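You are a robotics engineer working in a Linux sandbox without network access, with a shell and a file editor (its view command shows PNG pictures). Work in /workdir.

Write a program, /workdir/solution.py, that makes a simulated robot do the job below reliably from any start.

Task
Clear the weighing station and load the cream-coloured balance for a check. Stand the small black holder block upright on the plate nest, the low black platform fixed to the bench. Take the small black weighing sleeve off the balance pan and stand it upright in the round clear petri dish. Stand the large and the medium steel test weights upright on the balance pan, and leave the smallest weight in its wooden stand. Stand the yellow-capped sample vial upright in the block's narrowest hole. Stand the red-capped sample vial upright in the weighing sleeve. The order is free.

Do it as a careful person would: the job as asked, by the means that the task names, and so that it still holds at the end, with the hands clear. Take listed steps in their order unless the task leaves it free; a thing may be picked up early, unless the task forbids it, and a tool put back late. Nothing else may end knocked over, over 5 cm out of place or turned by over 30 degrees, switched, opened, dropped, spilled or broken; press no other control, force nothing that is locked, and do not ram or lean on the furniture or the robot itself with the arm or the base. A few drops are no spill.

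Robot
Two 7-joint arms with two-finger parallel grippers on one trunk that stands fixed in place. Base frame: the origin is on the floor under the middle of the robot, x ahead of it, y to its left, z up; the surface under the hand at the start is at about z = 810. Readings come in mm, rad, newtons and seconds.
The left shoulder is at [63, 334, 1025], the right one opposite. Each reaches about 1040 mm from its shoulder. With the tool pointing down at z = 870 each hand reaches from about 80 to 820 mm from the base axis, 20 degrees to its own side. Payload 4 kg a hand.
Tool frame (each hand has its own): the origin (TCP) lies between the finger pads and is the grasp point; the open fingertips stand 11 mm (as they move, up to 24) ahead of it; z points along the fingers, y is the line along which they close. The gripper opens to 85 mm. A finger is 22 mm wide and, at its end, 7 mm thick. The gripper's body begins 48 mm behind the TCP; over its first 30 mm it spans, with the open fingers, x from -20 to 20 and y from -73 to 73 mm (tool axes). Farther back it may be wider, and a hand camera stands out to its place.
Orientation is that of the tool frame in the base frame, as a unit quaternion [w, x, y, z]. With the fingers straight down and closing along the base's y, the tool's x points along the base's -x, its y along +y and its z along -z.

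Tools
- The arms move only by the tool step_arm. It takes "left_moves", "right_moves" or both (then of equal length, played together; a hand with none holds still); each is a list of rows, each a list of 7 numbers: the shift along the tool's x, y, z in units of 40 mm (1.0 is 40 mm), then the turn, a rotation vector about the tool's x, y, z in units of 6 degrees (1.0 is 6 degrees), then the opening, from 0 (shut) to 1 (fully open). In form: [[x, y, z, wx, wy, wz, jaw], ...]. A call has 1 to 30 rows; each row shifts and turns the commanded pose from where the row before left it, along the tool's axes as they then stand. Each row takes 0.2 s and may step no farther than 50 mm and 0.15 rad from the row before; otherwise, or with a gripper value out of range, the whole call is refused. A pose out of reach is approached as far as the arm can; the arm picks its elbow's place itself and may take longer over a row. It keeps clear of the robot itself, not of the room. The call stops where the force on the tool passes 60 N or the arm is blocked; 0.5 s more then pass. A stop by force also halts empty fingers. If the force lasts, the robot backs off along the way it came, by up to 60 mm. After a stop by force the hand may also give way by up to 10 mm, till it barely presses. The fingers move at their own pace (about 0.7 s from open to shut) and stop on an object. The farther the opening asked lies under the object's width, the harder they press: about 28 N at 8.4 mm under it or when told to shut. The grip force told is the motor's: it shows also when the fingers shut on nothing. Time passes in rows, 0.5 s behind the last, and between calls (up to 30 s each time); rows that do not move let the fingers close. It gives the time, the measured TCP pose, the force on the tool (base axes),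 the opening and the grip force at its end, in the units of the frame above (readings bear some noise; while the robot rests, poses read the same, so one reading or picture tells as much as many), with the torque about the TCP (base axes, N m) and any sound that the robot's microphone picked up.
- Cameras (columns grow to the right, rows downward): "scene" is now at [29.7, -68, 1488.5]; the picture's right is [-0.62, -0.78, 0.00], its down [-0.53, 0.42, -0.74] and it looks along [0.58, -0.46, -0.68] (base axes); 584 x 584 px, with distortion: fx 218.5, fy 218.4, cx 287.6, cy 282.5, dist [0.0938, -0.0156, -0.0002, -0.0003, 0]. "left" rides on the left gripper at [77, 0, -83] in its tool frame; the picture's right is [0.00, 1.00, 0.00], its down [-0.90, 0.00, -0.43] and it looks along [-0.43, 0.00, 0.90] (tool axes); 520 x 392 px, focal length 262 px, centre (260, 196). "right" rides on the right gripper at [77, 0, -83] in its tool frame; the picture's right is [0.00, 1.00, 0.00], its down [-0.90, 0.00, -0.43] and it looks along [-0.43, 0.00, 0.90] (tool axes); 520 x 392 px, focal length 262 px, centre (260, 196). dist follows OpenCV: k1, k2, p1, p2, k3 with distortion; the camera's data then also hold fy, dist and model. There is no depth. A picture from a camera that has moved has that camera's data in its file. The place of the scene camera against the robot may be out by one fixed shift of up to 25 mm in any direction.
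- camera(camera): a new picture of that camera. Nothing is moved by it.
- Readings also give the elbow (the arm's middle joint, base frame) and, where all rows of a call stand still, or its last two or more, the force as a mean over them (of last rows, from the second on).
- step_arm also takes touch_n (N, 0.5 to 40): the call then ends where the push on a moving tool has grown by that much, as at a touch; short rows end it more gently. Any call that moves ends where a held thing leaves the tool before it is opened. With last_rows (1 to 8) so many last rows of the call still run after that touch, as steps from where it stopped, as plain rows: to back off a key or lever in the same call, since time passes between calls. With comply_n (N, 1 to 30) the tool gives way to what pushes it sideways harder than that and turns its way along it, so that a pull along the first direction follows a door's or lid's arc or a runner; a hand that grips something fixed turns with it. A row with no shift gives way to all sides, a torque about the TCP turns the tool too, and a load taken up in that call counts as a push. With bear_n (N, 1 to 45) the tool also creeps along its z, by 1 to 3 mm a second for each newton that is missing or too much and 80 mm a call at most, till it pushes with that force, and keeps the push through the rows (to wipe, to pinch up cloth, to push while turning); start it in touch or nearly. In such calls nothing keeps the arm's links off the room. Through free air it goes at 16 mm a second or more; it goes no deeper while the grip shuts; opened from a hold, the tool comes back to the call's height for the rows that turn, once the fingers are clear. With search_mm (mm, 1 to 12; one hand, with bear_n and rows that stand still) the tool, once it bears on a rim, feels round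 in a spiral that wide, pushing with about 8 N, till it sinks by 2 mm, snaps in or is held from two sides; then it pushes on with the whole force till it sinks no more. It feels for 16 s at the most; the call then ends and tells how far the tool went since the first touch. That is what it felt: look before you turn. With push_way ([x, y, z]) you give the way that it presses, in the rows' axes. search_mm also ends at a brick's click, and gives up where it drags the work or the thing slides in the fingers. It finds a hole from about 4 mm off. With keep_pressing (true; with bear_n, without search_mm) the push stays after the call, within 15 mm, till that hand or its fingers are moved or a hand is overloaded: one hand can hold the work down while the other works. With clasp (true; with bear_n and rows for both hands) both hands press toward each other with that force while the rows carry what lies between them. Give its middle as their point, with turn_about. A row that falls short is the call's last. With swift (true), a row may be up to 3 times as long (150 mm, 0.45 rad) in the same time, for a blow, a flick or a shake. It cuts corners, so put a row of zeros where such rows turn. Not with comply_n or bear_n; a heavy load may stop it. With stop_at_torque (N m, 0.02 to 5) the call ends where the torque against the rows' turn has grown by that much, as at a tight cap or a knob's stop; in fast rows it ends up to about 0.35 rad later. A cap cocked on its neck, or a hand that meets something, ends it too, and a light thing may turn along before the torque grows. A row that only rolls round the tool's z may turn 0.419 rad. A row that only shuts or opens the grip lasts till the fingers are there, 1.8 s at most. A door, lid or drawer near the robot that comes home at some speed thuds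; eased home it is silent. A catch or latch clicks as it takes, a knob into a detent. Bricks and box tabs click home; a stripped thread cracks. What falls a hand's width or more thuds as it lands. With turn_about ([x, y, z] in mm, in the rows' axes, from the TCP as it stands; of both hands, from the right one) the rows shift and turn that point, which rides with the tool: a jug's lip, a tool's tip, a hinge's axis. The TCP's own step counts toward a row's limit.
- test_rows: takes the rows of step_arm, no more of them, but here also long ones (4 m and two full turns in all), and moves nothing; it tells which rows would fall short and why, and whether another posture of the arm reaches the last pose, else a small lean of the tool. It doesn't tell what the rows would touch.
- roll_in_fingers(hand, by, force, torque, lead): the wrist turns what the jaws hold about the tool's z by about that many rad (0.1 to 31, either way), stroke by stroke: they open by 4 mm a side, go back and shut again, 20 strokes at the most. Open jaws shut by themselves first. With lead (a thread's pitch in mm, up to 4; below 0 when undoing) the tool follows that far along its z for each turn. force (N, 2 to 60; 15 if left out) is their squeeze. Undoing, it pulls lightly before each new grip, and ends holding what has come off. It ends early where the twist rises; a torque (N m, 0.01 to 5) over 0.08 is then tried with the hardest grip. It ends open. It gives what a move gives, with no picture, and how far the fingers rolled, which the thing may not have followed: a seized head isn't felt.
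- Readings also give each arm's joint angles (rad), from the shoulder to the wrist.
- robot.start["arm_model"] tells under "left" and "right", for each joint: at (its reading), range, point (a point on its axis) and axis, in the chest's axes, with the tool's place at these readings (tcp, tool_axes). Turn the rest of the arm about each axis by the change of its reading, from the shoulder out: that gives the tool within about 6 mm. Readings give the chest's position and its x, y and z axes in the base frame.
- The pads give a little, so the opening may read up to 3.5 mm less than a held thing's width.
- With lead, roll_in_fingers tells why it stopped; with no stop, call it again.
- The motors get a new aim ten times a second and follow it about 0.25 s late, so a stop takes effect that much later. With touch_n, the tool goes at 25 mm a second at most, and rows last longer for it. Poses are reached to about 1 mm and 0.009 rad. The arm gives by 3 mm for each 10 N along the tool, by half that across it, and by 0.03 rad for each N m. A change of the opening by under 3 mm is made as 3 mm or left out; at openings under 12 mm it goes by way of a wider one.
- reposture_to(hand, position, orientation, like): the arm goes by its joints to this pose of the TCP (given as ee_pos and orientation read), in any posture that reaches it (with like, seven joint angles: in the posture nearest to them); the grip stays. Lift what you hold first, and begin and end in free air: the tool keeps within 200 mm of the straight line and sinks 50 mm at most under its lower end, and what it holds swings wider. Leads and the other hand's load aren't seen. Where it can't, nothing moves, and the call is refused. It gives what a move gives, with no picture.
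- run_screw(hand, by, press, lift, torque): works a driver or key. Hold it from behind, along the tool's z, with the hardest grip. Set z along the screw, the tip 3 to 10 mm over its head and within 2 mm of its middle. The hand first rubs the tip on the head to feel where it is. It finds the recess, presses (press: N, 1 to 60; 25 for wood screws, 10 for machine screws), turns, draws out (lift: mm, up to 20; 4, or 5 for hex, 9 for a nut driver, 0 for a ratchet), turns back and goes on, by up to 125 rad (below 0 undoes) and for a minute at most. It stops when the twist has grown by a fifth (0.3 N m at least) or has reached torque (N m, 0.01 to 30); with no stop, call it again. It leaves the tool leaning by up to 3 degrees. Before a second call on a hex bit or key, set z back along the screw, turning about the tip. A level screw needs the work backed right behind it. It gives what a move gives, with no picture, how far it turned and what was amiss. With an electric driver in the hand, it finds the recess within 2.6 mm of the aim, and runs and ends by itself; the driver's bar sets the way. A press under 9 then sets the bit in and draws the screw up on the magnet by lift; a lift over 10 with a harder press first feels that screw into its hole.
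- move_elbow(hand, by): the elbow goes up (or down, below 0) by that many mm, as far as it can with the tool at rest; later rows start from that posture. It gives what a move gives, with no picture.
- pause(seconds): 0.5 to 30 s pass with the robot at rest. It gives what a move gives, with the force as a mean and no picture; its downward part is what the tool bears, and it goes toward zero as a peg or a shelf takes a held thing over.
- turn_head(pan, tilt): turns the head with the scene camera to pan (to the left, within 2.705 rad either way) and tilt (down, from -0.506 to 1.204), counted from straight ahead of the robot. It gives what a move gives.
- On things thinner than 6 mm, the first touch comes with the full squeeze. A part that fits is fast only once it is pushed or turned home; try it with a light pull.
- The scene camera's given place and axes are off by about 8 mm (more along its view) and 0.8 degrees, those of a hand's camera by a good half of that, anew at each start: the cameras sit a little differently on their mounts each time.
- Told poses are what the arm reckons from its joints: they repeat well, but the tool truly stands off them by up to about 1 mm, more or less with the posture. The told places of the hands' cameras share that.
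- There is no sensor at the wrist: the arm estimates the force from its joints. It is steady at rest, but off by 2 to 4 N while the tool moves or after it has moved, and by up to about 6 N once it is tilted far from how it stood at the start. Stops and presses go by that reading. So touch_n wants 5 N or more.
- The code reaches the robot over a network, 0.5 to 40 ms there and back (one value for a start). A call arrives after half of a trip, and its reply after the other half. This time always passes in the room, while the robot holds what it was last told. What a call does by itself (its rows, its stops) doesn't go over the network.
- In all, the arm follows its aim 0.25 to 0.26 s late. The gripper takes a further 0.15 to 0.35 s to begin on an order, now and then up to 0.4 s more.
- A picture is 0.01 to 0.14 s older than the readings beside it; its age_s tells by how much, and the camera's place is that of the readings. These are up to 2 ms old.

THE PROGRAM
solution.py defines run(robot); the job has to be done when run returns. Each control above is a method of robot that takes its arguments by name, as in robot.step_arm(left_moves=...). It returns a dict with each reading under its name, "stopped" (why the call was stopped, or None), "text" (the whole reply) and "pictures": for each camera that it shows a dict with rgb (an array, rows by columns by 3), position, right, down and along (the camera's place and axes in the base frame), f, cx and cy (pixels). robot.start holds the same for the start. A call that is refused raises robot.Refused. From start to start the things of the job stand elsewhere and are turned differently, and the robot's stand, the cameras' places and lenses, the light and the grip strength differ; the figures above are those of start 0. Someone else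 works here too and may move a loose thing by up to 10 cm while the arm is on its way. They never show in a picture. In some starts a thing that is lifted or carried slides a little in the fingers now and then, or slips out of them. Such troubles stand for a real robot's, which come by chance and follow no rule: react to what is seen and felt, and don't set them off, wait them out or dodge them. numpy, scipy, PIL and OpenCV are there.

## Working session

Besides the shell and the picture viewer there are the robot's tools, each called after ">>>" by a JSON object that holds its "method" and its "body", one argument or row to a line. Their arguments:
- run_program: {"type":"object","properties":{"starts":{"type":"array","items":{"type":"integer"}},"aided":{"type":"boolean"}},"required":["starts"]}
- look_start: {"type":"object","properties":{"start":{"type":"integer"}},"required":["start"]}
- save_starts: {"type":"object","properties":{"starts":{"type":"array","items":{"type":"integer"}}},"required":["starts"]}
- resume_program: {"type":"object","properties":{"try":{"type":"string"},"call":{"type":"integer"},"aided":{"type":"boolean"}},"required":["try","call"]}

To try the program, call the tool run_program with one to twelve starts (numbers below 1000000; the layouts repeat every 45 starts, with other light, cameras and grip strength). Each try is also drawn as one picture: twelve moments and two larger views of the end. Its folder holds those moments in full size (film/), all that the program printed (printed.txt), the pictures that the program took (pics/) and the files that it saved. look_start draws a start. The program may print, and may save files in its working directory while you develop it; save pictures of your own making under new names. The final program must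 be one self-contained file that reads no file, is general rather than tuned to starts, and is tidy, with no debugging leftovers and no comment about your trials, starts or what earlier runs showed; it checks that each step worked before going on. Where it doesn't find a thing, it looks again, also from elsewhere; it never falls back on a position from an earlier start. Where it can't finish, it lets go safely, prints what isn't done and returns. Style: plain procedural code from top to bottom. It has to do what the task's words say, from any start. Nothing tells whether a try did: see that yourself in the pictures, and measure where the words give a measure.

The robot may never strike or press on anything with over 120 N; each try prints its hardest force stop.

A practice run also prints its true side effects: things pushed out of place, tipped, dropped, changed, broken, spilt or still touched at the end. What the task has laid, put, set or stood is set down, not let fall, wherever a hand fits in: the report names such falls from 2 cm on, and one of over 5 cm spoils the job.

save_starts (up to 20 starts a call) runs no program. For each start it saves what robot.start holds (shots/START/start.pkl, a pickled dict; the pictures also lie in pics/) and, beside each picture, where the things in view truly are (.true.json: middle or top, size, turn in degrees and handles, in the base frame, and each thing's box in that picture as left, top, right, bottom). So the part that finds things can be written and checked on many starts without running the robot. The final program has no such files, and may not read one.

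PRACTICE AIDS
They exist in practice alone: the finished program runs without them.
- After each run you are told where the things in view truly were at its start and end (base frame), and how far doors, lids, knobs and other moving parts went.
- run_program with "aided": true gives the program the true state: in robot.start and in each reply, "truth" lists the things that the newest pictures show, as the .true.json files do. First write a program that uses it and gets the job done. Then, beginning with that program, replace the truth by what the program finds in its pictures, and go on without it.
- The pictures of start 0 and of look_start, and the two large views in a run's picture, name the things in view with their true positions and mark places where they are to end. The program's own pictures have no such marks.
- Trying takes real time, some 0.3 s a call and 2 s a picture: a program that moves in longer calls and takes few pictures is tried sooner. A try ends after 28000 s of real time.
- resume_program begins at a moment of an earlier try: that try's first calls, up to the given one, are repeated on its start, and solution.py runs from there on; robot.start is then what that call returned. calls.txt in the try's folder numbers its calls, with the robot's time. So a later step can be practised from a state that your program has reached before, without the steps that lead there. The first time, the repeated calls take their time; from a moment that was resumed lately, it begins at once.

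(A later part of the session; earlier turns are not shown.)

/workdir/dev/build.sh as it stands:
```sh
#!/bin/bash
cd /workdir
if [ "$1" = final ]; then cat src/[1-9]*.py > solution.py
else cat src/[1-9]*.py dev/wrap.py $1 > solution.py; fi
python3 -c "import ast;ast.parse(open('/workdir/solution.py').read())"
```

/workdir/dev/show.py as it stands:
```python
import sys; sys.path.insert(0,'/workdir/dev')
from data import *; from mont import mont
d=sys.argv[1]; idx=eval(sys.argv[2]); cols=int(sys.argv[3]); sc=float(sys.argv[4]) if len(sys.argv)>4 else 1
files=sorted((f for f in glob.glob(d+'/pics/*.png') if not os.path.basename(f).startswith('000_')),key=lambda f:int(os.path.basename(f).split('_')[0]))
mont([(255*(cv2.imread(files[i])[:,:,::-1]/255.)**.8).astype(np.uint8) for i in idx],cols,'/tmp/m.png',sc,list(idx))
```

View /tmp/m.png

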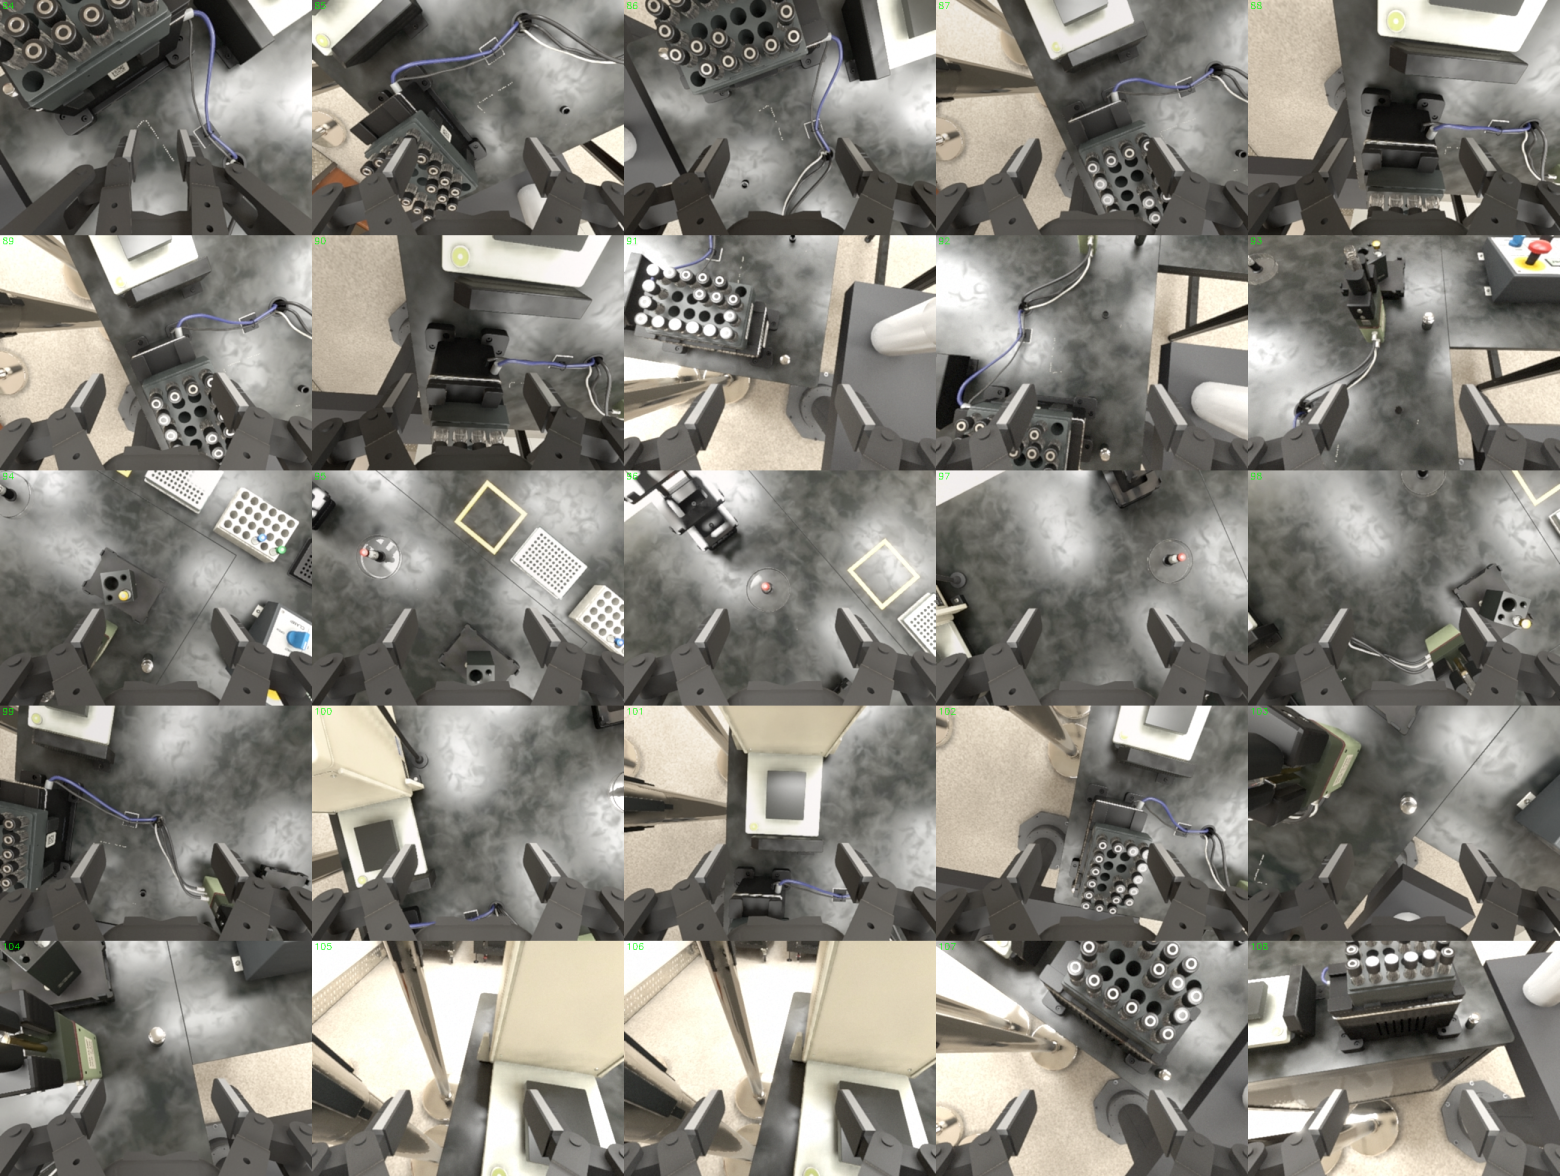

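```bash
cd /workdir; dev/build.sh; python3 dev/show.py runs/032_start8788 "list(range(109,139))" 6 0.5
```

```text
(no output)
```

View /tmp/m.png

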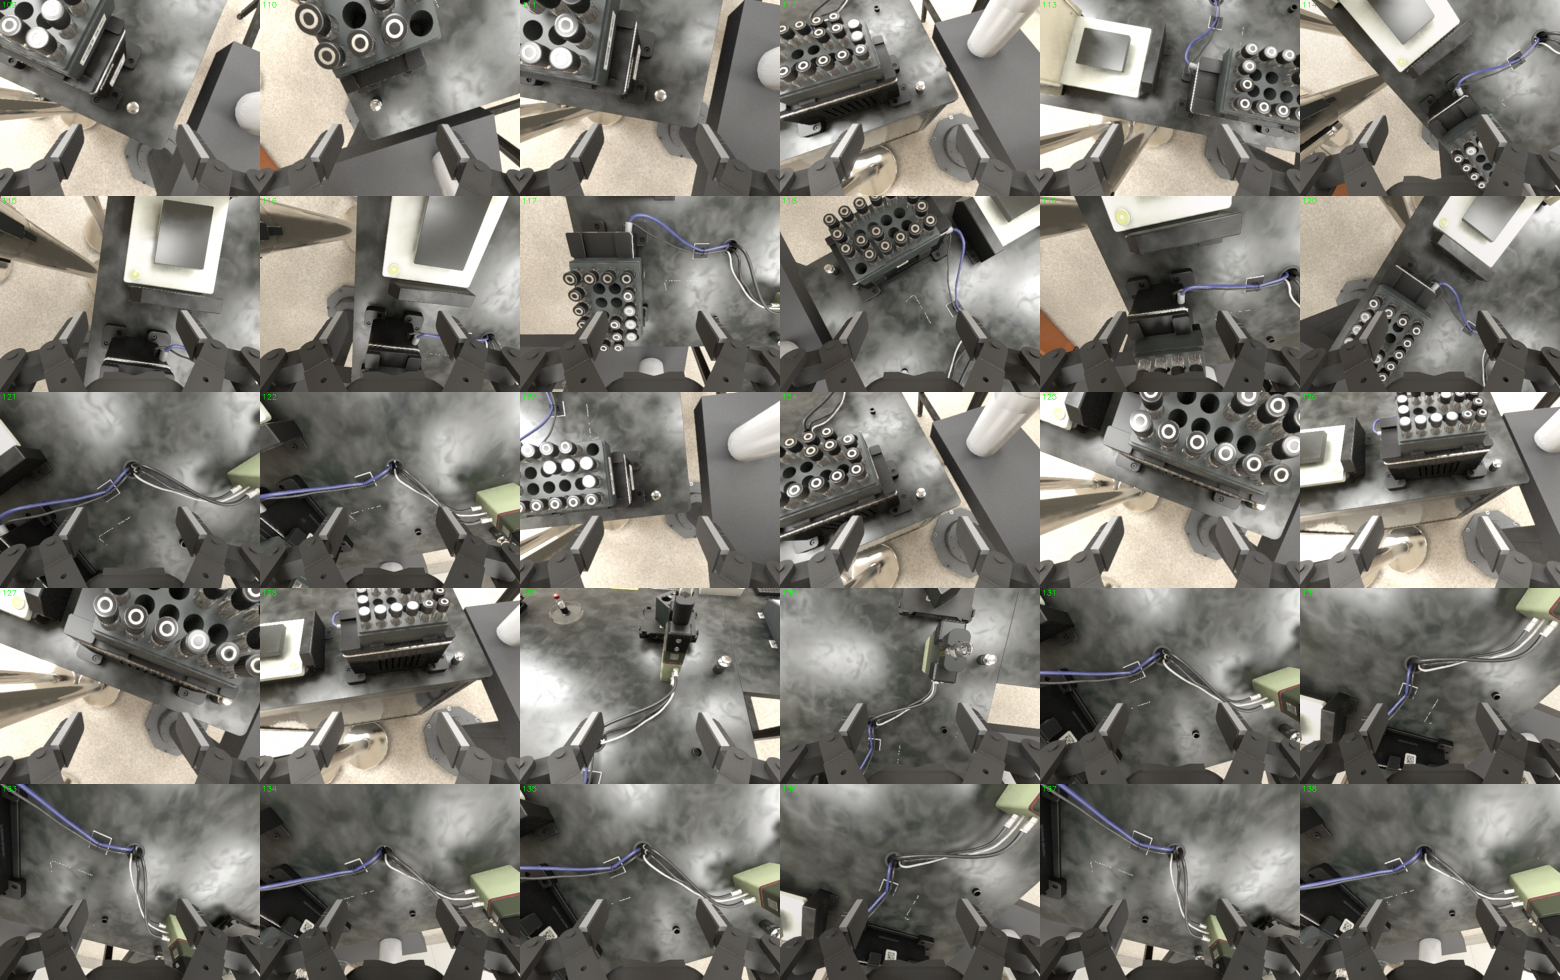

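>>> {"method": "run_program", "body": {
  "starts": [8788,7677],
  "aided": true
}}

```text
start 8788: the program ran to its end; ended at 4439 s after 2402 calls; force stops 0; side effects: none; picture: runs/033_start8788/film.png
truly, at the start (base frame, mm): vial holder block middle [602.0, -668.0, 836.0], turned 57.0 degrees; plate nest top [396.0, -766.0, 839.0], turned 0.0 degrees; weighing sleeve top [709.0, -302.0, 871.0], turned -147.0 degrees; petri dish top [685.0, -802.0, 814.0], turned -70.0 degrees; hundred gram test weight middle [281.0, -656.0, 829.0], turned 101.0 degrees; weighing pan top [692.0, -303.0, 868.0], turned 0.0 degrees; fifty gram test weight middle [310.0, -229.0, 825.0], turned -134.0 degrees; holder block narrow hole top [584.0, -671.0, 835.0], turned 57.0 degrees; sample vial middle [455.0, -357.0, 833.0], turned -2.0 degrees; vial cap middle [464.0, -243.0, 946.0], turned -89.0 degrees; vial cap middle [444.0, -243.0, 946.0], turned -58.0 degrees; vial cap middle [484.0, -243.0, 946.0], turned -114.0 degrees; vial cap middle [424.0, -243.0, 946.0], turned -53.0 degrees; vial cap middle [404.0, -243.0, 946.0], turned 165.0 degrees; vial cap middle [384.0, -243.0, 946.0], turned -30.0 degrees; glass vial middle [464.0, -243.0, 926.0], turned -89.0 degrees
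truly, at the end (base frame, mm): vial holder block middle [400.0, -767.0, 865.0], turned 39.0 degrees; plate nest top [396.0, -766.0, 839.0], turned 0.0 degrees; weighing sleeve top [684.0, -801.0, 817.0], turned -150.0 degrees; petri dish top [685.0, -802.0, 814.0], turned -70.0 degrees; hundred gram test weight middle [281.0, -656.0, 829.0], turned 101.0 degrees; weighing pan top [692.0, -303.0, 868.0], turned 0.0 degrees; fifty gram test weight middle [312.0, -235.0, 825.0], turned -152.0 degrees; sample vial middle [382.0, -764.0, 887.0], turned 107.0 degrees; holder block narrow hole top [382.0, -765.0, 864.0], turned 39.0 degrees; sample vial middle [684.0, -801.0, 840.0], turned -85.0 degrees; emergency stop middle [85.0, -769.0, 899.0], slid to 0.0 (shut 0.0, open 6.0); glass vial middle [387.0, -649.0, 962.0], turned 30.0 degrees; clamp valve middle [82.0, -845.0, 862.0], turned to 0.0 degrees (shut 0.0, open 90.0); front clamp jaw middle [387.0, -670.0, 925.0], slid to -1.1 (shut -1.0, open 3.0); air pump switch middle [22.0, -845.0, 862.0], turned to 0.0 degrees (shut 0.0, open 90.0); rear clamp jaw middle [387.0, -627.0, 925.0], slid to -1.1 (shut -1.0, open 3.0)
truly, parts that move: rear clamp jaw slides from -1 (shut) to 3 (open) mm: -1.1 at the start, -1.1 to -1.1 on the way, -1.1 at the end; front clamp jaw slides from -1 (shut) to 3 (open) mm: -1.1 at the start, -1.1 to -1.1 on the way, -1.1 at the end; emergency stop slides from 0 (shut) to 6 (open) mm: 0 at the start, 0 to 0 on the way, 0 at the end; clamp valve turns from 0 (shut) to 90 (open) degrees: 0 at the start, 0 to 0 on the way, 0 at the end; air pump switch turns from 0 (shut) to 90 (open) degrees: 0 at the start, 0 to 0 on the way, 0 at the end; balance calibrate key slides from 0 (shut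) to 2 (open) mm: -0 at the start, -0 to -0 on the way, -0 at the end; balance tare key slides from 0 (shut) to 2 (open) mm: -0 at the start, -0 to -0 on the way, -0 at the end; balance power key slides from 0 (shut) to 2 (open) mm: -0 at the start, -0 to -0 on the way, -0 at the end
Not done: large weight is not in its place; medium weight is not in its place.
sim 4438 s, cpu 947 s, 547 pictures, tries 01111411

start 7677: the program ran to its end; ended at 724 s after 411 calls; force stops 0; side effects: none; picture: runs/033_start7677/film.png
truly, at the start (base frame, mm): vial holder block middle [797.0, 204.0, 836.0], turned 85.0 degrees; plate nest top [786.0, -226.0, 839.0], turned 45.0 degrees; weighing sleeve top [644.0, 297.0, 871.0], turned 91.0 degrees; petri dish top [877.0, 13.0, 814.0], turned -153.0 degrees; hundred gram test weight middle [453.0, -25.0, 829.0], turned 104.0 degrees; weighing pan top [668.0, 310.0, 868.0], turned 45.0 degrees; fifty gram test weight middle [399.0, -45.0, 825.0], turned -176.0 degrees; sample vial middle [974.0, 54.0, 833.0], turned -121.0 degrees; holder block narrow hole top [782.0, 193.0, 835.0], turned 85.0 degrees; sample vial middle [588.0, -208.0, 833.0], turned -65.0 degrees; vial cap middle [451.0, 177.0, 946.0], turned -13.0 degrees; vial cap middle [465.0, 192.0, 946.0], turned -44.0 degrees; vial cap middle [436.0, 163.0, 946.0], turned -8.0 degrees; vial cap middle [478.0, 206.0, 946.0], turned -69.0 degrees; vial cap middle [422.0, 149.0, 946.0], turned -150.0 degrees; vial cap middle [408.0, 135.0, 946.0], turned 15.0 degrees
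truly, at the end (base frame, mm): vial holder block middle [784.0, -225.0, 865.0], turned 51.0 degrees; plate nest top [786.0, -226.0, 839.0], turned 45.0 degrees; weighing sleeve top [875.0, 12.0, 817.0], turned 83.0 degrees; petri dish top [877.0, 13.0, 814.0], turned -153.0 degrees; hundred gram test weight middle [686.0, 317.0, 887.0], turned 89.0 degrees; weighing pan top [668.0, 310.0, 867.0], turned 45.0 degrees; fifty gram test weight middle [646.0, 306.0, 882.0], turned -90.0 degrees; sample vial middle [766.0, -226.0, 887.0], turned 160.0 degrees; holder block narrow hole top [766.0, -226.0, 864.0], turned 51.0 degrees; sample vial middle [875.0, 11.0, 840.0], turned -61.0 degrees; barrier belt middle [145.0, 784.0, 929.0], its own corners [[-156.0, 1076.0, 905.0], [447.0, 492.0, 905.0], [447.0, 492.0, 955.0], [-156.0, 1076.0, 955.0]], 8% lying open; barrier belt middle [366.0, 1052.0, 929.0], its own corners [[84.0, 1323.0, 905.0], [648.0, 781.0, 905.0], [648.0, 781.0, 955.0], [84.0, 1323.0, 955.0]], 8% lying open; mains switch middle [442.0, -684.0, 862.0], turned to 90.0 degrees (shut 0.0, open 90.0)
truly, parts that move: rear clamp jaw slides from -1 (shut) to 3 (open) mm: -1.1 at the start, -1.1 to -1.1 on the way, -1.1 at the end; emergency stop slides from 0 (shut) to 6 (open) mm: 0 at the start, 0 to 0 on the way, 0 at the end; clamp valve turns from 0 (shut) to 90 (open) degrees: 0 at the start, 0 to 0 on the way, 0 at the end; shaker run key slides from 0 (shut) to 2 (open) mm: -0 at the start, -0 to -0 on the way, -0 at the end; air pump switch turns from 0 (shut) to 90 (open) degrees: 0 at the start, 0 to 0 on the way, 0 at the end; mains switch turns from 0 (shut) to 90 (open) degrees: 90 at the start, 90 to 90 on the way, 90 at the end; shaker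 speed dial turns from -60 (shut) to 60 (open) degrees: -60 at the start, -60 to -60 on the way, -60 at the end; shaker heat dial turns from -60 (shut) to 60 (open) degrees: -60 at the start, -60 to -60 on the way, -60 at the end
Everything is in its place.
sim 724 s, cpu 82 s, 60 pictures, tries 0212111
```

```bash
cd /workdir; grep '^##' runs/033_start8788/log.txt | head -150 | cut -c1-190
```

```text
## t37 p6 < fit_bench [396.6,-766.4,0.0] 0.44
## t76 p9 > straighten_arm left
## t112 p18   measure dish views 12 r 3 sure 1.28 bench [285.0,-36.2,810.0] shift [0.4,0.1] err[-2.3,1.1] 
## t112 p18   measure dish views 12 r 3 sure 0.94 bench [-81.3,502.2,810.0] shift [0.9,-0.4] err[-369.8,538.6] 
## t132 p20   measure dish views 2 r 7 sure 2.08 bench [287.5,-37.7,810.0] shift [2.5,-1.5] err[0.2,-0.4] 
## t132 p20 < identify dish True
## t132 p20   measure block views 12 r 3 sure 2.57 bench [204.4,97.0,810.0] shift [-0.5,1.1] err[-0.2,0.1] dturn -1.5 
## t132 p20   measure block views 12 r 3 sure 1.66 bench [202.1,97.5,810.0] shift [1.2,1.6] err[-2.4,0.6] dturn -180.0 
## t132 p20   measure block views 12 r 3 sure 1.41 bench [201.4,114.3,810.0] shift [0.5,2.4] err[-3.2,17.4] dturn 127.9 
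## t132 p20   measure block views 12 r 3 sure 1.56 bench [182.1,111.4,810.0] shift [1.1,-0.5] err[-22.5,14.5] dturn 96.0 
## t132 p20   measure block views 12 r 3 sure 1.49 bench [215.9,110.9,810.0] shift [-1.0,-1.0] err[11.3,14.0] dturn -117.0 
## t132 p20 < identify block True
## t132 p20   measure red vial views 12 r 3 sure 2.24 bench [58.7,409.6,810.0] shift [-0.9,0.4] err[0.5,1.4] 
## t132 p20 < identify red vial True
## t132 p20   measure yellow vial views 12 r 3 sure 1.22 bench [-109.5,-65.1,810.0] shift [0.0,-0.8] err[0.3,1.2] 
## t170 p22   measure yellow vial views 2 r 7 sure 2.85 bench [-109.9,-66.0,810.0] shift [-0.4,-0.9] err[-0.0,0.4] 
## t170 p22 < identify yellow vial True
## t170 p22   measure large weight views 12 r 3 sure 2.36 bench [-84.6,537.2,810.0] shift [-0.5,1.6] err[30.8,427.6] 
## t170 p22   measure large weight views 12 r 3 sure 1.87 bench [-114.2,112.0,810.0] shift [0.9,-0.6] err[2.2,2.4] 
## t170 p22   measure large weight views 12 r 3 sure 1.17 bench [417.1,580.4,810.0] shift [0.1,1.0] err[532.5,472.0] 
## t170 p22   measure lying large weight views 12 r 3 sure 0.93 bench [427.6,581.8,810.0] shift [-1.5,-2.6] err[543.0,473.4] 
## t170 p22   measure lying large weight views 12 r 3 sure 1.06 bench [432.4,582.1,810.0] shift [3.2,1.8] err[547.7,473.7] 
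## t170 p22   measure large weight views 12 r 3 sure 1.22 bench [-162.3,555.7,810.0] shift [-0.2,-1.0] err[-46.9,446.0] 
## t170 p22   measure large weight views 12 r 3 sure 0.90 bench [307.6,474.3,868.0] shift [1.9,-0.4] err[423.2,365.6] 
## t170 p22 < identify large weight True
## t170 p22   measure medium weight views 12 r 3 sure 1.51 bench [-112.5,110.2,810.0] shift [-0.4,-2.4] err[-25.0,-426.4] 
## t170 p22   measure lying medium weight views 12 r 3 sure 0.89 bench [-124.0,99.1,810.0] shift [-3.5,0.9] err[-36.5,-437.5] 
## t170 p22   measure lying medium weight views 12 r 3 sure 1.08 bench [-123.9,100.6,810.0] shift [-3.4,2.4] err[-36.4,-436.0] 
## t170 p22   measure medium weight views 12 r 3 sure 1.20 bench [412.7,578.9,810.0] shift [-1.2,-0.5] err[499.1,43.5] 
## t170 p22   measure lying medium weight views 12 r 3 sure 1.07 bench [431.5,581.6,810.0] shift [2.8,2.8] err[517.8,46.2] 
## t170 p22   measure lying medium weight views 12 r 3 sure 0.93 bench [427.5,581.1,810.0] shift [2.8,-1.8] err[513.8,45.7] 
## t170 p22   measure lying medium weight views 12 r 3 sure 0.89 bench [428.5,588.9,810.0] shift [3.8,2.0] err[514.8,53.5] 
## t170 p22   measure medium weight views 12 r 3 sure 0.89 bench [311.6,478.0,868.0] shift [-0.1,-2.6] err[398.2,-57.6] 
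## t170 p22   measure medium weight views 12 r 3 sure 1.05 bench [-15.6,157.3,810.0] shift [0.4,-3.1] err[71.7,-379.1] 
## t170 p22   measure medium weight views 12 r 3 sure 0.94 bench [110.1,279.1,810.0] shift [-0.2,-1.0] err[197.1,-257.0] 
## t190 p24   measure medium weight views 2 r 7 sure 1.10 bench [-118.3,107.0,810.0] shift [-5.9,-3.2] err[-30.9,-429.6] 
## t190 p24   measure lying medium weight views 2 r 3 sure 0.87 bench [-112.7,109.7,810.0] shift [1.6,-1.2] err[-25.3,-426.9] 
## t190 p24   measure lying medium weight views 2 r 3 sure 0.86 bench [-119.3,111.0,810.0] shift [-1.0,0.0] err[-31.9,-425.6] 
## t202 p26   measure medium weight views 4 r 7 sure 1.21 bench [-120.7,108.9,810.0] shift [-2.4,1.9] err[-33.3,-427.8] 
## t224 p28   measure medium weight views 2 r 7 sure 0.45 bench [418.8,584.4,810.0] shift [6.0,5.5] err[505.1,49.0] 
## t224 p28 < identify medium weight False
## t224 p28   measure sleeve views 12 r 3 sure 1.58 bench [312.4,462.4,868.0] shift [-2.4,-0.2] err[-0.0,-0.3] 
## t224 p28   measure sleeve views 12 r 3 sure 1.14 bench [-8.2,546.9,810.0] shift [3.9,-0.5] err[-320.8,83.5] 
## t224 p28   measure sleeve views 12 r 3 sure 1.12 bench [104.6,282.4,810.0] shift [0.2,-3.8] err[-207.4,-180.8] 
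## t224 p28   measure sleeve views 12 r 3 sure 1.09 bench [374.6,387.3,810.0] shift [3.0,2.8] err[62.3,-75.3] 
## t224 p28   measure sleeve views 12 r 3 sure 0.95 bench [-111.0,125.0,810.0] shift [1.0,0.4] err[-422.7,-338.6] 
## t254 p30   measure sleeve views 2 r 7 sure 1.25 bench [312.6,464.4,868.0] shift [0.2,2.0] err[0.2,1.7] 
## t263 p32   measure sleeve views 4 r 7 sure 1.47 bench [311.5,462.8,868.0] shift [-1.1,-1.6] err[-0.9,0.1] 
## t263 p32 < identify sleeve True
## t263 p32 > search_around [-120.7,108.9,825.0] ['medium weight']
## t272 p34   measure medium weight views 2 r 3 sure 1.16 bench [-119.6,107.0,810.0] shift [1.1,1.1] err[-32.2,-429.6] 
## t272 p34   measure lying medium weight views 2 r 3 sure 0.92 bench [-110.2,110.1,810.0] shift [1.4,-0.9] err[-22.8,-426.5] 
## t272 p34   measure medium weight views 2 r 3 sure 1.01 bench [2.8,163.7,810.0] shift [0.4,1.1] err[90.1,-372.6] 
## t272 p34   measure lying medium weight views 2 r 3 sure 1.12 bench [2.2,173.5,810.0] shift [-0.6,1.8] err[89.5,-362.9] 
## t272 p34   measure lying medium weight views 2 r 3 sure 1.11 bench [-8.0,160.8,810.0] shift [1.2,1.0] err[79.3,-375.6] 
## t272 p34   measure lying medium weight views 2 r 3 sure 0.99 bench [13.3,166.6,810.0] shift [-1.5,-1.1] err[100.6,-369.8] 
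## t272 p34   measure medium weight views 2 r 3 sure 0.99 bench [-29.3,156.2,810.0] shift [1.2,-0.5] err[58.0,-380.3] 
## t272 p34   measure lying medium weight views 2 r 3 sure 0.93 bench [-17.7,168.4,810.0] shift [-0.4,4.2] err[69.6,-368.0] 
## t272 p34   measure lying medium weight views 2 r 3 sure 0.96 bench [-18.2,167.2,810.0] shift [-0.9,3.0] err[69.1,-369.3] 
## t272 p34   measure lying medium weight views 2 r 3 sure 0.92 bench [-110.2,110.2,810.0] shift [1.1,-2.0] err[-22.8,-426.4] 
## t272 p34   measure lying medium weight views 2 r 3 sure 1.12 bench [2.2,173.5,810.0] shift [0.8,2.9] err[89.5,-362.9] 
## t272 p34   measure lying medium weight views 2 r 3 sure 0.92 bench [-110.2,110.1,810.0] shift [0.5,-0.8] err[-22.8,-426.5] 
## t272 p34   measure lying medium weight views 2 r 3 sure 0.99 bench [13.3,166.6,810.0] shift [-0.1,0.0] err[100.6,-369.8] 
## t272 p34   measure lying medium weight views 2 r 3 sure 1.11 bench [-8.0,160.9,810.0] shift [2.6,-1.8] err[79.3,-375.5] 
## t272 p34   measure lying medium weight views 2 r 3 sure 1.20 bench [0.7,173.2,810.0] shift [-0.8,-1.4] err[88.0,-363.1] 
## t295 p36   measure lying medium weight views 2 r 7 sure 0.33 bench [-8.0,178.9,810.0] shift [-8.8,5.6] err[79.2,-357.5] 
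## t312 p38   measure lying medium weight views 2 r 7 sure 0.13 bench [-3.3,177.1,810.0] shift [-5.5,3.6] err[84.0,-359.3] 
## t312 p38 < identify medium weight False
## t382 p50   measure medium weight views 12 r 3 sure 1.63 bench [-114.2,111.9,810.0] shift [0.9,-0.8] err[-26.8,-424.8] 
## t382 p50   measure lying medium weight views 12 r 3 sure 0.87 bench [-124.1,98.9,810.0] shift [-1.9,-1.0] err[-36.7,-437.8] 
## t382 p50   measure lying medium weight views 12 r 3 sure 0.92 bench [-123.7,102.1,810.0] shift [-1.5,2.2] err[-36.3,-434.5] 
## t382 p50   measure medium weight views 12 r 3 sure 1.19 bench [411.9,579.0,810.0] shift [-2.1,-0.4] err[498.2,43.6] 
## t382 p50   measure lying medium weight views 12 r 3 sure 0.88 bench [425.4,579.5,810.0] shift [1.5,0.5] err[511.7,44.1] 
## t382 p50   measure lying medium weight views 12 r 3 sure 0.91 bench [424.4,585.0,810.0] shift [0.5,-2.0] err[510.7,49.6] 
## t382 p50   measure medium weight views 12 r 3 sure 0.86 bench [312.5,477.8,868.0] shift [0.8,-2.9] err[399.1,-57.9] 
## t382 p50   measure medium weight views 12 r 3 sure 0.95 bench [110.6,279.2,810.0] shift [0.2,-0.9] err[197.6,-256.9] 
## t382 p50   measure medium weight views 12 r 3 sure 1.07 bench [-14.7,158.6,810.0] shift [1.2,-1.8] err[72.6,-377.8] 
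## t382 p50   measure lying medium weight views 12 r 3 sure 0.95 bench [200.6,-195.5,810.0] shift [-3.6,0.6] err[288.7,-731.4] 
## t382 p50   measure lying medium weight views 12 r 3 sure 1.00 bench [432.8,582.7,810.0] shift [-1.2,-0.6] err[519.1,47.4] 
## t382 p50   measure lying medium weight views 12 r 3 sure 0.94 bench [208.1,-199.4,810.0] shift [-0.1,0.8] err[296.2,-735.3] 
## t382 p50   measure lying medium weight views 12 r 3 sure 0.91 bench [125.4,-192.3,810.0] shift [-2.9,-0.4] err[213.5,-728.4] 
## t382 p50   measure lying medium weight views 12 r 3 sure 0.88 bench [425.4,579.5,810.0] shift [-4.6,-3.9] err[511.7,44.1] 
## t421 p52   measure medium weight views 2 r 7 sure 1.13 bench [-116.5,106.5,810.0] shift [-2.2,-5.4] err[-29.0,-430.1] 
## t421 p52   measure lying medium weight views 2 r 3 sure 0.99 bench [-112.7,110.5,810.0] shift [-0.2,0.0] err[-25.3,-426.1] 
## t434 p54   measure medium weight views 4 r 7 sure 1.19 bench [-120.7,109.3,810.0] shift [-4.2,2.8] err[-33.3,-427.4] 
## t448 p56   measure medium weight views 2 r 7 sure 1.08 bench [-14.1,158.1,810.0] shift [0.6,-0.5] err[73.2,-378.3] 
## t448 p56   measure lying medium weight views 2 r 3 sure 0.90 bench [-18.3,159.7,810.0] shift [-0.2,1.5] err[69.0,-376.8] 
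## t448 p56   measure lying medium weight views 2 r 3 sure 1.03 bench [-19.5,161.3,810.0] shift [2.6,-0.9] err[67.8,-375.1] 
## t448 p56   measure lying medium weight views 2 r 3 sure 1.01 bench [-25.1,155.9,810.0] shift [1.0,-2.2] err[62.2,-380.5] 
## t461 p58   measure medium weight views 4 r 7 sure 1.01 bench [-16.3,158.1,810.0] shift [-2.2,0.0] err[71.0,-378.3] 
## t461 p58   measure lying medium weight views 4 r 3 sure 0.88 bench [-19.1,155.2,810.0] shift [1.2,-3.0] err[68.2,-381.3] 
## t461 p58 < identify medium weight False
## t461 p58 > search_around [40.0,565.0,830.0] ['medium weight']
## t474 p60   measure medium weight views 2 r 3 sure 0.87 bench [-71.3,531.3,810.0] shift [-0.2,-1.0] err[15.1,-5.3] 
## t474 p60   measure lying medium weight views 2 r 3 sure 1.04 bench [-98.3,530.9,810.0] shift [-0.2,-0.4] err[-11.9,-5.7] 
## t474 p60   measure lying medium weight views 2 r 3 sure 0.98 bench [-95.6,525.6,810.0] shift [2.5,-1.8] err[-9.1,-11.0] 
## t474 p60   measure lying medium weight views 2 r 3 sure 1.28 bench [-98.5,529.7,810.0] shift [-0.4,2.4] err[-12.0,-6.9] 
## t504 p62   measure lying medium weight views 2 r 7 sure 0.69 bench [-99.1,537.7,810.0] shift [-0.6,8.0] err[-12.6,1.1] 
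## t511 p64   measure lying medium weight views 2 r 7 sure 0.76 bench [-91.9,538.8,810.0] shift [6.4,7.9] err[-5.5,2.2] 
## t511 p64 < identify medium weight False
## t511 p64 > search_around [170.0,500.0,830.0] ['medium weight']
## t535 p66   measure medium weight views 2 r 3 sure 1.23 bench [66.0,409.5,810.0] shift [-4.8,-0.8] err[152.8,-126.7] 
## t535 p66   measure lying medium weight views 2 r 3 sure 0.86 bench [53.6,396.4,810.0] shift [-4.4,-1.1] err[140.4,-139.9] 
## t549 p68   measure medium weight views 2 r 7 sure 1.64 bench [57.3,407.9,810.0] shift [-8.8,-1.6] err[144.0,-128.4] 
## t549 p68 < identify medium weight True
## t549 p68 > carry block right pick [598.1,-665.3,861.4,-34.5,22.0] place [394.9,-761.8,890.4,-52.2,22.0] cost 0.01 final True gap 60.00
## t556 p69   measure block views 1 r 7 sure 2.16 bench [203.6,96.8,810.0] shift [-0.8,-0.2] err[-0.9,-0.1] dturn 0.0 
## t556 p69   measure block views 1 r 7 sure 2.16 bench [203.6,96.8,810.0] shift [0.0,0.0] err[-0.9,-0.1] dturn 0.0 
## t562 p70   measure block views 1 r 7 sure 2.10 bench [204.5,96.6,810.0] shift [0.9,-0.1] err[-0.0,-0.3] dturn 0.8 
## t562 p70   measure block views 2 r 7 sure 2.33 bench [204.0,96.8,810.0] shift [-0.5,0.1] err[-0.5,-0.1] dturn 0.0 
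## t568 p70 < pick_up True 46.10
## t582 p70 < touch_down 0.29
## t587 p71   measure block views 1 r 7 sure 2.10 bench [1.5,-0.9,839.0] shift [1.5,-0.9] err[0.2,0.8] dturn -0.2 
## t587 p71 < set_down block held False 60.50
## t587 p71 > carry sleeve right pick [704.9,-296.8,901.3,-57.5,30.0] place [680.4,-798.8,847.3,-37.1,30.0] cost 0.14 final True gap 33.50
## t596 p72   measure sleeve views 1 r 7 sure 1.44 bench [312.5,462.4,868.0] shift [1.0,-0.4] err[0.1,-0.3] 
## t596 p72   measure sleeve views 1 r 7 sure 1.44 bench [312.5,462.4,868.0] shift [0.0,0.0] err[0.1,-0.3] 
## t600 p73   measure sleeve views 1 r 7 sure 1.60 bench [312.2,462.1,868.0] shift [-0.2,-0.2] err[-0.2,-0.5] 
## t600 p73   measure sleeve views 2 r 7 sure 1.70 bench [312.4,462.3,868.0] shift [0.1,0.1] err[-0.0,-0.4] 
## t606 p73 < pick_up True 19.90
## t612 p74   measure dish views 1 r 7 sure 1.96 bench [287.5,-37.2,810.0] shift [0.0,0.5] err[0.2,0.1] 
## t626 p74 < touch_down -0.91
## t632 p75   measure sleeve views 1 r 7 sure 1.52 bench [286.3,-35.5,814.0] shift [-1.1,1.6] err[0.1,0.7] 
## t632 p75   measure dish views 1 r 7 sure 2.41 bench [287.0,-37.0,810.0] shift [-0.5,0.1] err[-0.3,0.2] 
## t632 p75 < set_down sleeve held False 33.60
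## t632 p75 > carry yellow vial right pick [289.6,-825.9,867.3,-105.6,30.0] place [375.7,-761.0,921.3,-23.5,30.0] cost 0.61 final True gap 29.00
## t639 p76   measure yellow vial views 1 r 7 sure 2.16 bench [-109.5,-66.9,810.0] shift [0.4,-0.9] err[0.3,-0.5] 
## t639 p76   measure yellow vial views 1 r 7 sure 2.16 bench [-109.5,-66.9,810.0] shift [0.0,0.0] err[0.3,-0.5] 
## t644 p77   measure yellow vial views 1 r 7 sure 3.26 bench [-109.6,-66.3,810.0] shift [-0.1,0.6] err[0.2,0.1] 
## t644 p77   measure yellow vial views 2 r 7 sure 2.97 bench [-109.5,-66.5,810.0] shift [0.1,-0.2] err[0.3,-0.1] 
## t650 p77 < pick_up True 14.40
## t655 p78   measure block views 1 r 7 sure 2.43 bench [1.4,-1.0,839.0] shift [-0.1,-0.1] err[0.0,0.6] dturn 0.5 
## t655 p78   measure yellow vial views 1 r 7 sure 2.53 bench [-65.5,22.9,920.8] shift [0.5,-0.5] err[0.1,-0.7] tilt 1 in hand
## t673 p78 < hook_in True -5.53
## t681 p78 < touch_down 0.27
## t686 p79   measure yellow vial views 1 r 7 sure 3.30 bench [-16.0,1.1,864.0] shift [0.6,-0.6] err[-0.3,-0.3] 
## t686 p79   measure filled block views 1 r 7 sure 1.94 bench [2.1,-1.4,839.0] shift [0.8,-0.4] err[-0.2,0.3] dturn -0.5 
## t686 p79 < set_down yellow vial held False 29.30
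## t686 p79 > carry red vial right pick [451.3,-360.0,862.3,46.3,30.0] place [679.3,-796.7,869.3,-37.0,30.0] cost 1.84 final True gap 29.00
## t694 p80   measure red vial views 1 r 7 sure 2.64 bench [58.0,408.6,810.0] shift [-0.8,-1.0] err[-0.3,0.4] 
## t694 p80   measure red vial views 1 r 7 sure 2.64 bench [58.0,408.6,810.0] shift [0.0,0.0] err[-0.3,0.4] 
## t698 p81   measure red vial views 1 r 7 sure 2.93 bench [57.5,408.4,810.0] shift [-0.5,-0.2] err[-0.8,0.1] 
## t698 p81   measure red vial views 2 r 7 sure 3.07 bench [57.6,408.5,810.0] shift [0.1,0.1] err[-0.7,0.2] 
## t704 p81 < pick_up True 14.90
## t710 p82   measure sleeve views 1 r 7 sure 1.45 bench [286.2,-35.9,814.0] shift [-0.1,-0.4] err[-0.0,0.4] 
## t710 p82   measure red vial views 1 r 7 sure 2.78 bench [243.7,-3.4,861.4] shift [0.4,0.0] err[0.4,-0.2] in hand
## t731 p82 < hook_in True -5.58
## t739 p82 < touch_down -0.78
## t744 p83   measure red vial views 1 r 7 sure 2.79 bench [286.1,-35.8,817.0] shift [-0.1,0.1] err[-0.2,0.5] 
## t744 p83 < set_down red vial held False 29.30
```

```bash
cd /workdir; grep '^##' runs/033_start8788/log.txt | grep -v "r 3 sure" | sed -n 72,150p | cut -c1-170; grep -c "> carry" runs/033_start8788/log.txt;  grep -E "> carry|< pick_up" runs/033_start8788/log.txt | cut -c1-150 | tail -32
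```

```text
## t710 p82   measure sleeve views 1 r 7 sure 1.45 bench [286.2,-35.9,814.0] shift [-0.1,-0.4] err[-0.0,0.4] 
## t710 p82   measure red vial views 1 r 7 sure 2.78 bench [243.7,-3.4,861.4] shift [0.4,0.0] err[0.4,-0.2] in hand
## t731 p82 < hook_in True -5.58
## t739 p82 < touch_down -0.78
## t744 p83   measure red vial views 1 r 7 sure 2.79 bench [286.1,-35.8,817.0] shift [-0.1,0.1] err[-0.2,0.5] 
## t744 p83 < set_down red vial held False 29.30
## t744 p83 > carry medium weight right pick [450.7,-362.3,842.3,56.0,30.0] place [705.8,-286.7,900.3,-56.6,30.0] cost 1.09 final True gap 32.00
## t753 p84   measure medium weight views 1 r 7 sure 0.49 bench [60.5,399.1,810.0] shift [3.2,-8.8] err[147.3,-137.1] 
## t753 p84 > forget medium weight
## t753 p84 < pick_up False 31.90
## t753 p84 > forget medium weight
## t753 p84 > search_around [57.3,407.9,825.0] ['medium weight']
## t778 p88   measure medium weight views 2 r 7 sure 0.57 bench [142.3,482.6,810.0] shift [5.4,-4.9] err[228.9,-53.5] 
## t785 p90   measure medium weight views 2 r 7 sure 1.05 bench [104.5,271.6,810.0] shift [7.4,1.0] err[191.5,-264.5] 
## t794 p92   measure medium weight views 4 r 7 sure 1.00 bench [98.0,279.7,810.0] shift [-6.5,8.0] err[185.0,-256.5] 
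## t794 p92 < identify medium weight False
## t901 p106   measure medium weight views 2 r 7 sure 0.95 bench [-121.3,109.1,810.0] shift [-6.9,-3.0] err[-33.9,-427.5] 
## t925 p108   measure medium weight views 2 r 7 sure 0.45 bench [419.6,584.1,810.0] shift [7.9,4.9] err[506.0,48.7] 
## t925 p108 < identify medium weight False
## t925 p108 > search_around [40.0,565.0,830.0] ['medium weight']
## t950 p112   measure lying medium weight views 2 r 7 sure 0.16 bench [-59.7,511.6,810.0] shift [8.0,5.2] err[26.8,-24.9] 
## t959 p114   measure lying medium weight views 2 r 7 sure 0.63 bench [-98.9,539.4,810.0] shift [1.9,7.5] err[-12.5,2.8] 
## t959 p114 < identify medium weight False
## t959 p114 > search_around [170.0,500.0,830.0] ['medium weight']
## t985 p116 < identify medium weight False
## t985 p116 > search_around [45.0,435.0,830.0] ['medium weight']
## t1011 p120   measure medium weight views 2 r 7 sure 0.74 bench [103.8,293.0,810.0] shift [8.6,-6.9] err[190.8,-243.1] 
## t1019 p122   measure lying medium weight views 4 r 7 sure 0.87 bench [102.7,290.1,810.0] shift [-0.5,-1.0] err[189.7,-246.0] 
## t1027 p124   measure lying medium weight views 2 r 7 sure 0.16 bench [176.7,472.3,810.0] shift [-8.8,-8.0] err[263.3,-63.6] 
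## t1027 p124 < identify medium weight False
## t1027 p124 > search_around [-80.0,500.0,830.0] ['medium weight']
## t1061 p128   measure medium weight views 2 r 7 sure 0.71 bench [63.8,540.0,810.0] shift [7.2,-7.9] err[150.3,3.8] 
## t1070 p130   measure lying medium weight views 2 r 7 sure 0.21 bench [48.2,547.5,810.0] shift [-2.0,-6.2] err[134.7,11.2] 
## t1070 p130 < identify medium weight False
## t1070 p130 > search_around [30.0,150.0,830.0] ['medium weight']
## t1106 p134   measure medium weight views 2 r 7 sure 1.15 bench [-17.2,160.1,810.0] shift [-0.2,-6.8] err[70.1,-376.3] 
## t1122 p136   measure medium weight views 4 r 7 sure 0.94 bench [-15.6,160.1,810.0] shift [1.6,0.0] err[71.7,-376.3] 
## t1135 p138   measure medium weight views 2 r 7 sure 0.78 bench [-12.8,188.5,810.0] shift [-1.6,-8.0] err[74.5,-347.9] 
## t1135 p138 < identify medium weight False
## t1135 p138 > search_around [-50.0,120.0,830.0] ['medium weight']
## t1140 p138 > straighten_arm right
## t1171 p142   measure medium weight views 2 r 7 sure 0.57 bench [-13.8,-14.1,839.0] shift [5.2,5.2] err[73.9,-550.5] 
## t1182 p144   measure medium weight views 2 r 7 sure 0.87 bench [46.3,241.0,810.0] shift [4.5,4.6] err[133.4,-295.2] 
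## t1182 p144 < identify medium weight False
## t1182 p144 > search_around [140.0,380.0,830.0] ['medium weight']
## t1203 p148   measure lying medium weight views 2 r 7 sure 0.39 bench [35.6,256.1,810.0] shift [6.2,0.0] err[122.7,-280.2] 
## t1211 p150   measure lying medium weight views 2 r 7 sure 0.27 bench [46.9,261.7,810.0] shift [1.1,-5.0] err[133.9,-274.6] 
## t1211 p150 < identify medium weight False
## t1211 p150 > search_around [300.0,560.0,830.0] ['medium weight']
## t1234 p154   measure lying medium weight views 2 r 7 sure 0.69 bench [240.8,437.5,856.0] shift [2.9,-8.8] err[327.5,-98.3] 
## t1240 p156   measure lying medium weight views 2 r 7 sure 0.50 bench [256.9,419.6,856.0] shift [6.6,-5.6] err[343.6,-116.2] 
## t1240 p156 < identify medium weight False
## t1240 p156 > search_around [420.0,330.0,830.0] ['medium weight']
## t1258 p160   measure medium weight views 2 r 7 sure 1.13 bench [407.6,375.8,810.0] shift [0.2,0.9] err[494.4,-159.7] 
## t1265 p162   measure medium weight views 4 r 7 sure 1.19 bench [407.6,375.8,810.0] shift [0.0,0.0] err[494.4,-159.7] 
## t1272 p164   measure medium weight views 2 r 7 sure 0.93 bench [389.0,373.1,810.0] shift [3.4,2.2] err[475.8,-162.4] 
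## t1272 p164 < identify medium weight False
## t1272 p164 > search_around [420.0,60.0,830.0] ['medium weight']
## t1298 p168   measure medium weight views 2 r 7 sure 0.39 bench [291.2,-8.6,814.0] shift [2.4,2.2] err[378.9,-544.3] 
## t1310 p170   measure medium weight views 2 r 7 sure 1.26 bench [425.7,-7.0,810.0] shift [1.2,8.2] err[513.4,-542.4] 
## t1329 p172   measure medium weight views 4 r 7 sure 1.11 bench [425.7,-5.1,810.0] shift [0.0,1.9] err[513.4,-540.5] 
## t1329 p172 < identify medium weight False
## t1329 p172 > search_around [-70.0,500.0,830.0] ['medium weight']
## t1364 p176   measure lying medium weight views 2 r 7 sure 0.23 bench [63.0,542.2,810.0] shift [-3.5,-8.0] err[149.4,6.0] 
## t1372 p178   measure lying medium weight views 2 r 7 sure 0.30 bench [53.6,584.6,810.0] shift [0.6,6.5] err[139.9,48.3] 
## t1372 p178 < identify medium weight False
## t1372 p178 > search_around [-40.0,330.0,830.0] ['medium weight']
## t1403 p181 > straighten_arm left
## t1414 p182   measure lying medium weight views 2 r 7 sure 0.92 bench [1.7,213.2,810.0] shift [-4.4,-6.2] err[88.9,-323.2] 
## t1421 p184   measure medium weight views 2 r 7 sure 0.85 bench [94.9,328.7,810.0] shift [-1.8,-6.6] err[181.8,-207.5] 
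## t1421 p184 < identify medium weight False
## t1421 p184 > search_around [-70.0,150.0,830.0] ['medium weight']
## t1444 p188   measure medium weight views 2 r 7 sure 0.55 bench [8.2,80.2,810.0] shift [4.9,8.8] err[95.7,-456.2] 
## t1444 p188 < identify medium weight False
## t1444 p188 > search_around [-40.0,-60.0,830.0] ['medium weight']
## t1459 p192   measure lying medium weight views 2 r 7 sure 0.19 bench [13.0,68.6,810.0] shift [-4.8,-1.5] err[100.6,-467.7] 
## t1466 p194   measure medium weight views 2 r 7 sure 0.41 bench [19.1,50.5,810.0] shift [-2.0,3.6] err[106.7,-485.8] 
## t1466 p194 < identify medium weight False
## t1466 p194 > search_around [130.0,-130.0,830.0] ['medium weight']
19
## t686 p79 > carry red vial right pick [451.3,-360.0,862.3,46.3,30.0] place [679.3,-796.7,869.3,-37.0,30.0] cost 1.84 final True gap 29.00
## t704 p81 < pick_up True 14.90
## t744 p83 > carry medium weight right pick [450.7,-362.3,842.3,56.0,30.0] place [705.8,-286.7,900.3,-56.6,30.0] cost 1.09 final True gap 32.00
## t753 p84 < pick_up False 31.90
## t1694 p236 > carry large weight left pick [305.8,-224.1,843.7,-35.7,38.0] place [703.8,-286.6,901.7,-43.8,38.0] cost 3.46 final True gap 36.00
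## t1730 p238 < pick_up False 35.50
## t1864 p258 > carry large weight right pick [309.9,-223.0,851.3,101.9,-30.0] place [705.8,-286.7,909.3,123.4,-30.0] cost 2.93 final True gap 31.00
## t1908 p260 < pick_up False 30.70
## t2052 p280 > carry large weight right pick [307.9,-223.9,851.3,-58.1,30.0] place [705.8,-286.7,909.3,-56.6,30.0] cost 3.38 final True gap 31.00
## t2104 p282 < pick_up False 30.70
## t2212 p302 > carry large weight left pick [311.0,-216.0,850.7,-95.9,38.0] place [699.6,-282.6,908.7,-43.8,38.0] cost 3.52 final True gap 31.00
## t2280 p304 < pick_up False 31.20
## t2405 p324 > carry large weight left pick [302.6,-237.1,843.7,43.8,38.0] place [703.8,-286.6,901.7,-43.8,38.0] cost 3.91 final True gap 31.00
## t2465 p324 < pick_up False 31.20
## t2601 p344 > carry large weight right pick [304.8,-227.5,851.3,121.4,-30.0] place [705.8,-286.7,909.3,123.4,-30.0] cost 4.12 final True gap 31.00
## t2654 p346 < pick_up False 31.70
## t2793 p366 > carry large weight left pick [314.0,-217.0,844.5,-106.0,54.0] place [702.2,-277.7,902.5,-63.8,54.0] cost 4.75 final True gap 31.00
## t2849 p368 < pick_up False 31.20
## t2982 p388 > carry large weight right pick [307.3,-217.9,851.4,-78.7,22.0] place [701.4,-299.2,909.4,-58.4,22.0] cost 4.82 final True gap 31.00
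## t3032 p390 < pick_up False 31.20
## t3188 p410 > carry large weight left pick [303.1,-230.6,843.7,-16.0,38.0] place [703.8,-286.6,901.7,-43.8,38.0] cost 4.93 final True gap 31.00
## t3254 p412 < pick_up False 30.70
## t3390 p432 > carry large weight right pick [308.1,-226.4,850.5,111.3,-10.0] place [704.8,-287.1,908.5,133.4,-10.0] cost 5.02 final True gap 31.00
## t3440 p434 < pick_up False 30.70
## t3587 p454 > carry large weight right pick [310.4,-225.6,851.3,101.4,-30.0] place [705.8,-286.7,909.3,123.4,-30.0] cost 5.02 final True gap 31.00
## t3638 p456 < pick_up False 31.20
## t3783 p476 > carry large weight left pick [302.9,-225.1,843.7,-35.7,38.0] place [699.6,-282.6,901.7,-43.8,38.0] cost 5.31 final True gap 31.00
## t3845 p478 < pick_up False 30.50
## t3984 p498 > carry large weight right pick [310.5,-228.2,851.3,-59.1,30.0] place [705.8,-286.7,909.3,-56.6,30.0] cost 5.43 final True gap 31.00
## t4035 p500 < pick_up False 30.50
## t4181 p520 > carry large weight left pick [306.7,-236.3,843.7,24.2,38.0] place [703.8,-286.6,901.7,-43.8,38.0] cost 5.65 final True gap 31.00
## t4242 p522 < pick_up False 30.50
```

```bash
cd /workdir; ls runs/032_start7677/pics | grep -c png; python3 dev/show.py runs/032_start7677 "list(range(19,55))" 6 0.5
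```

```text
85
```

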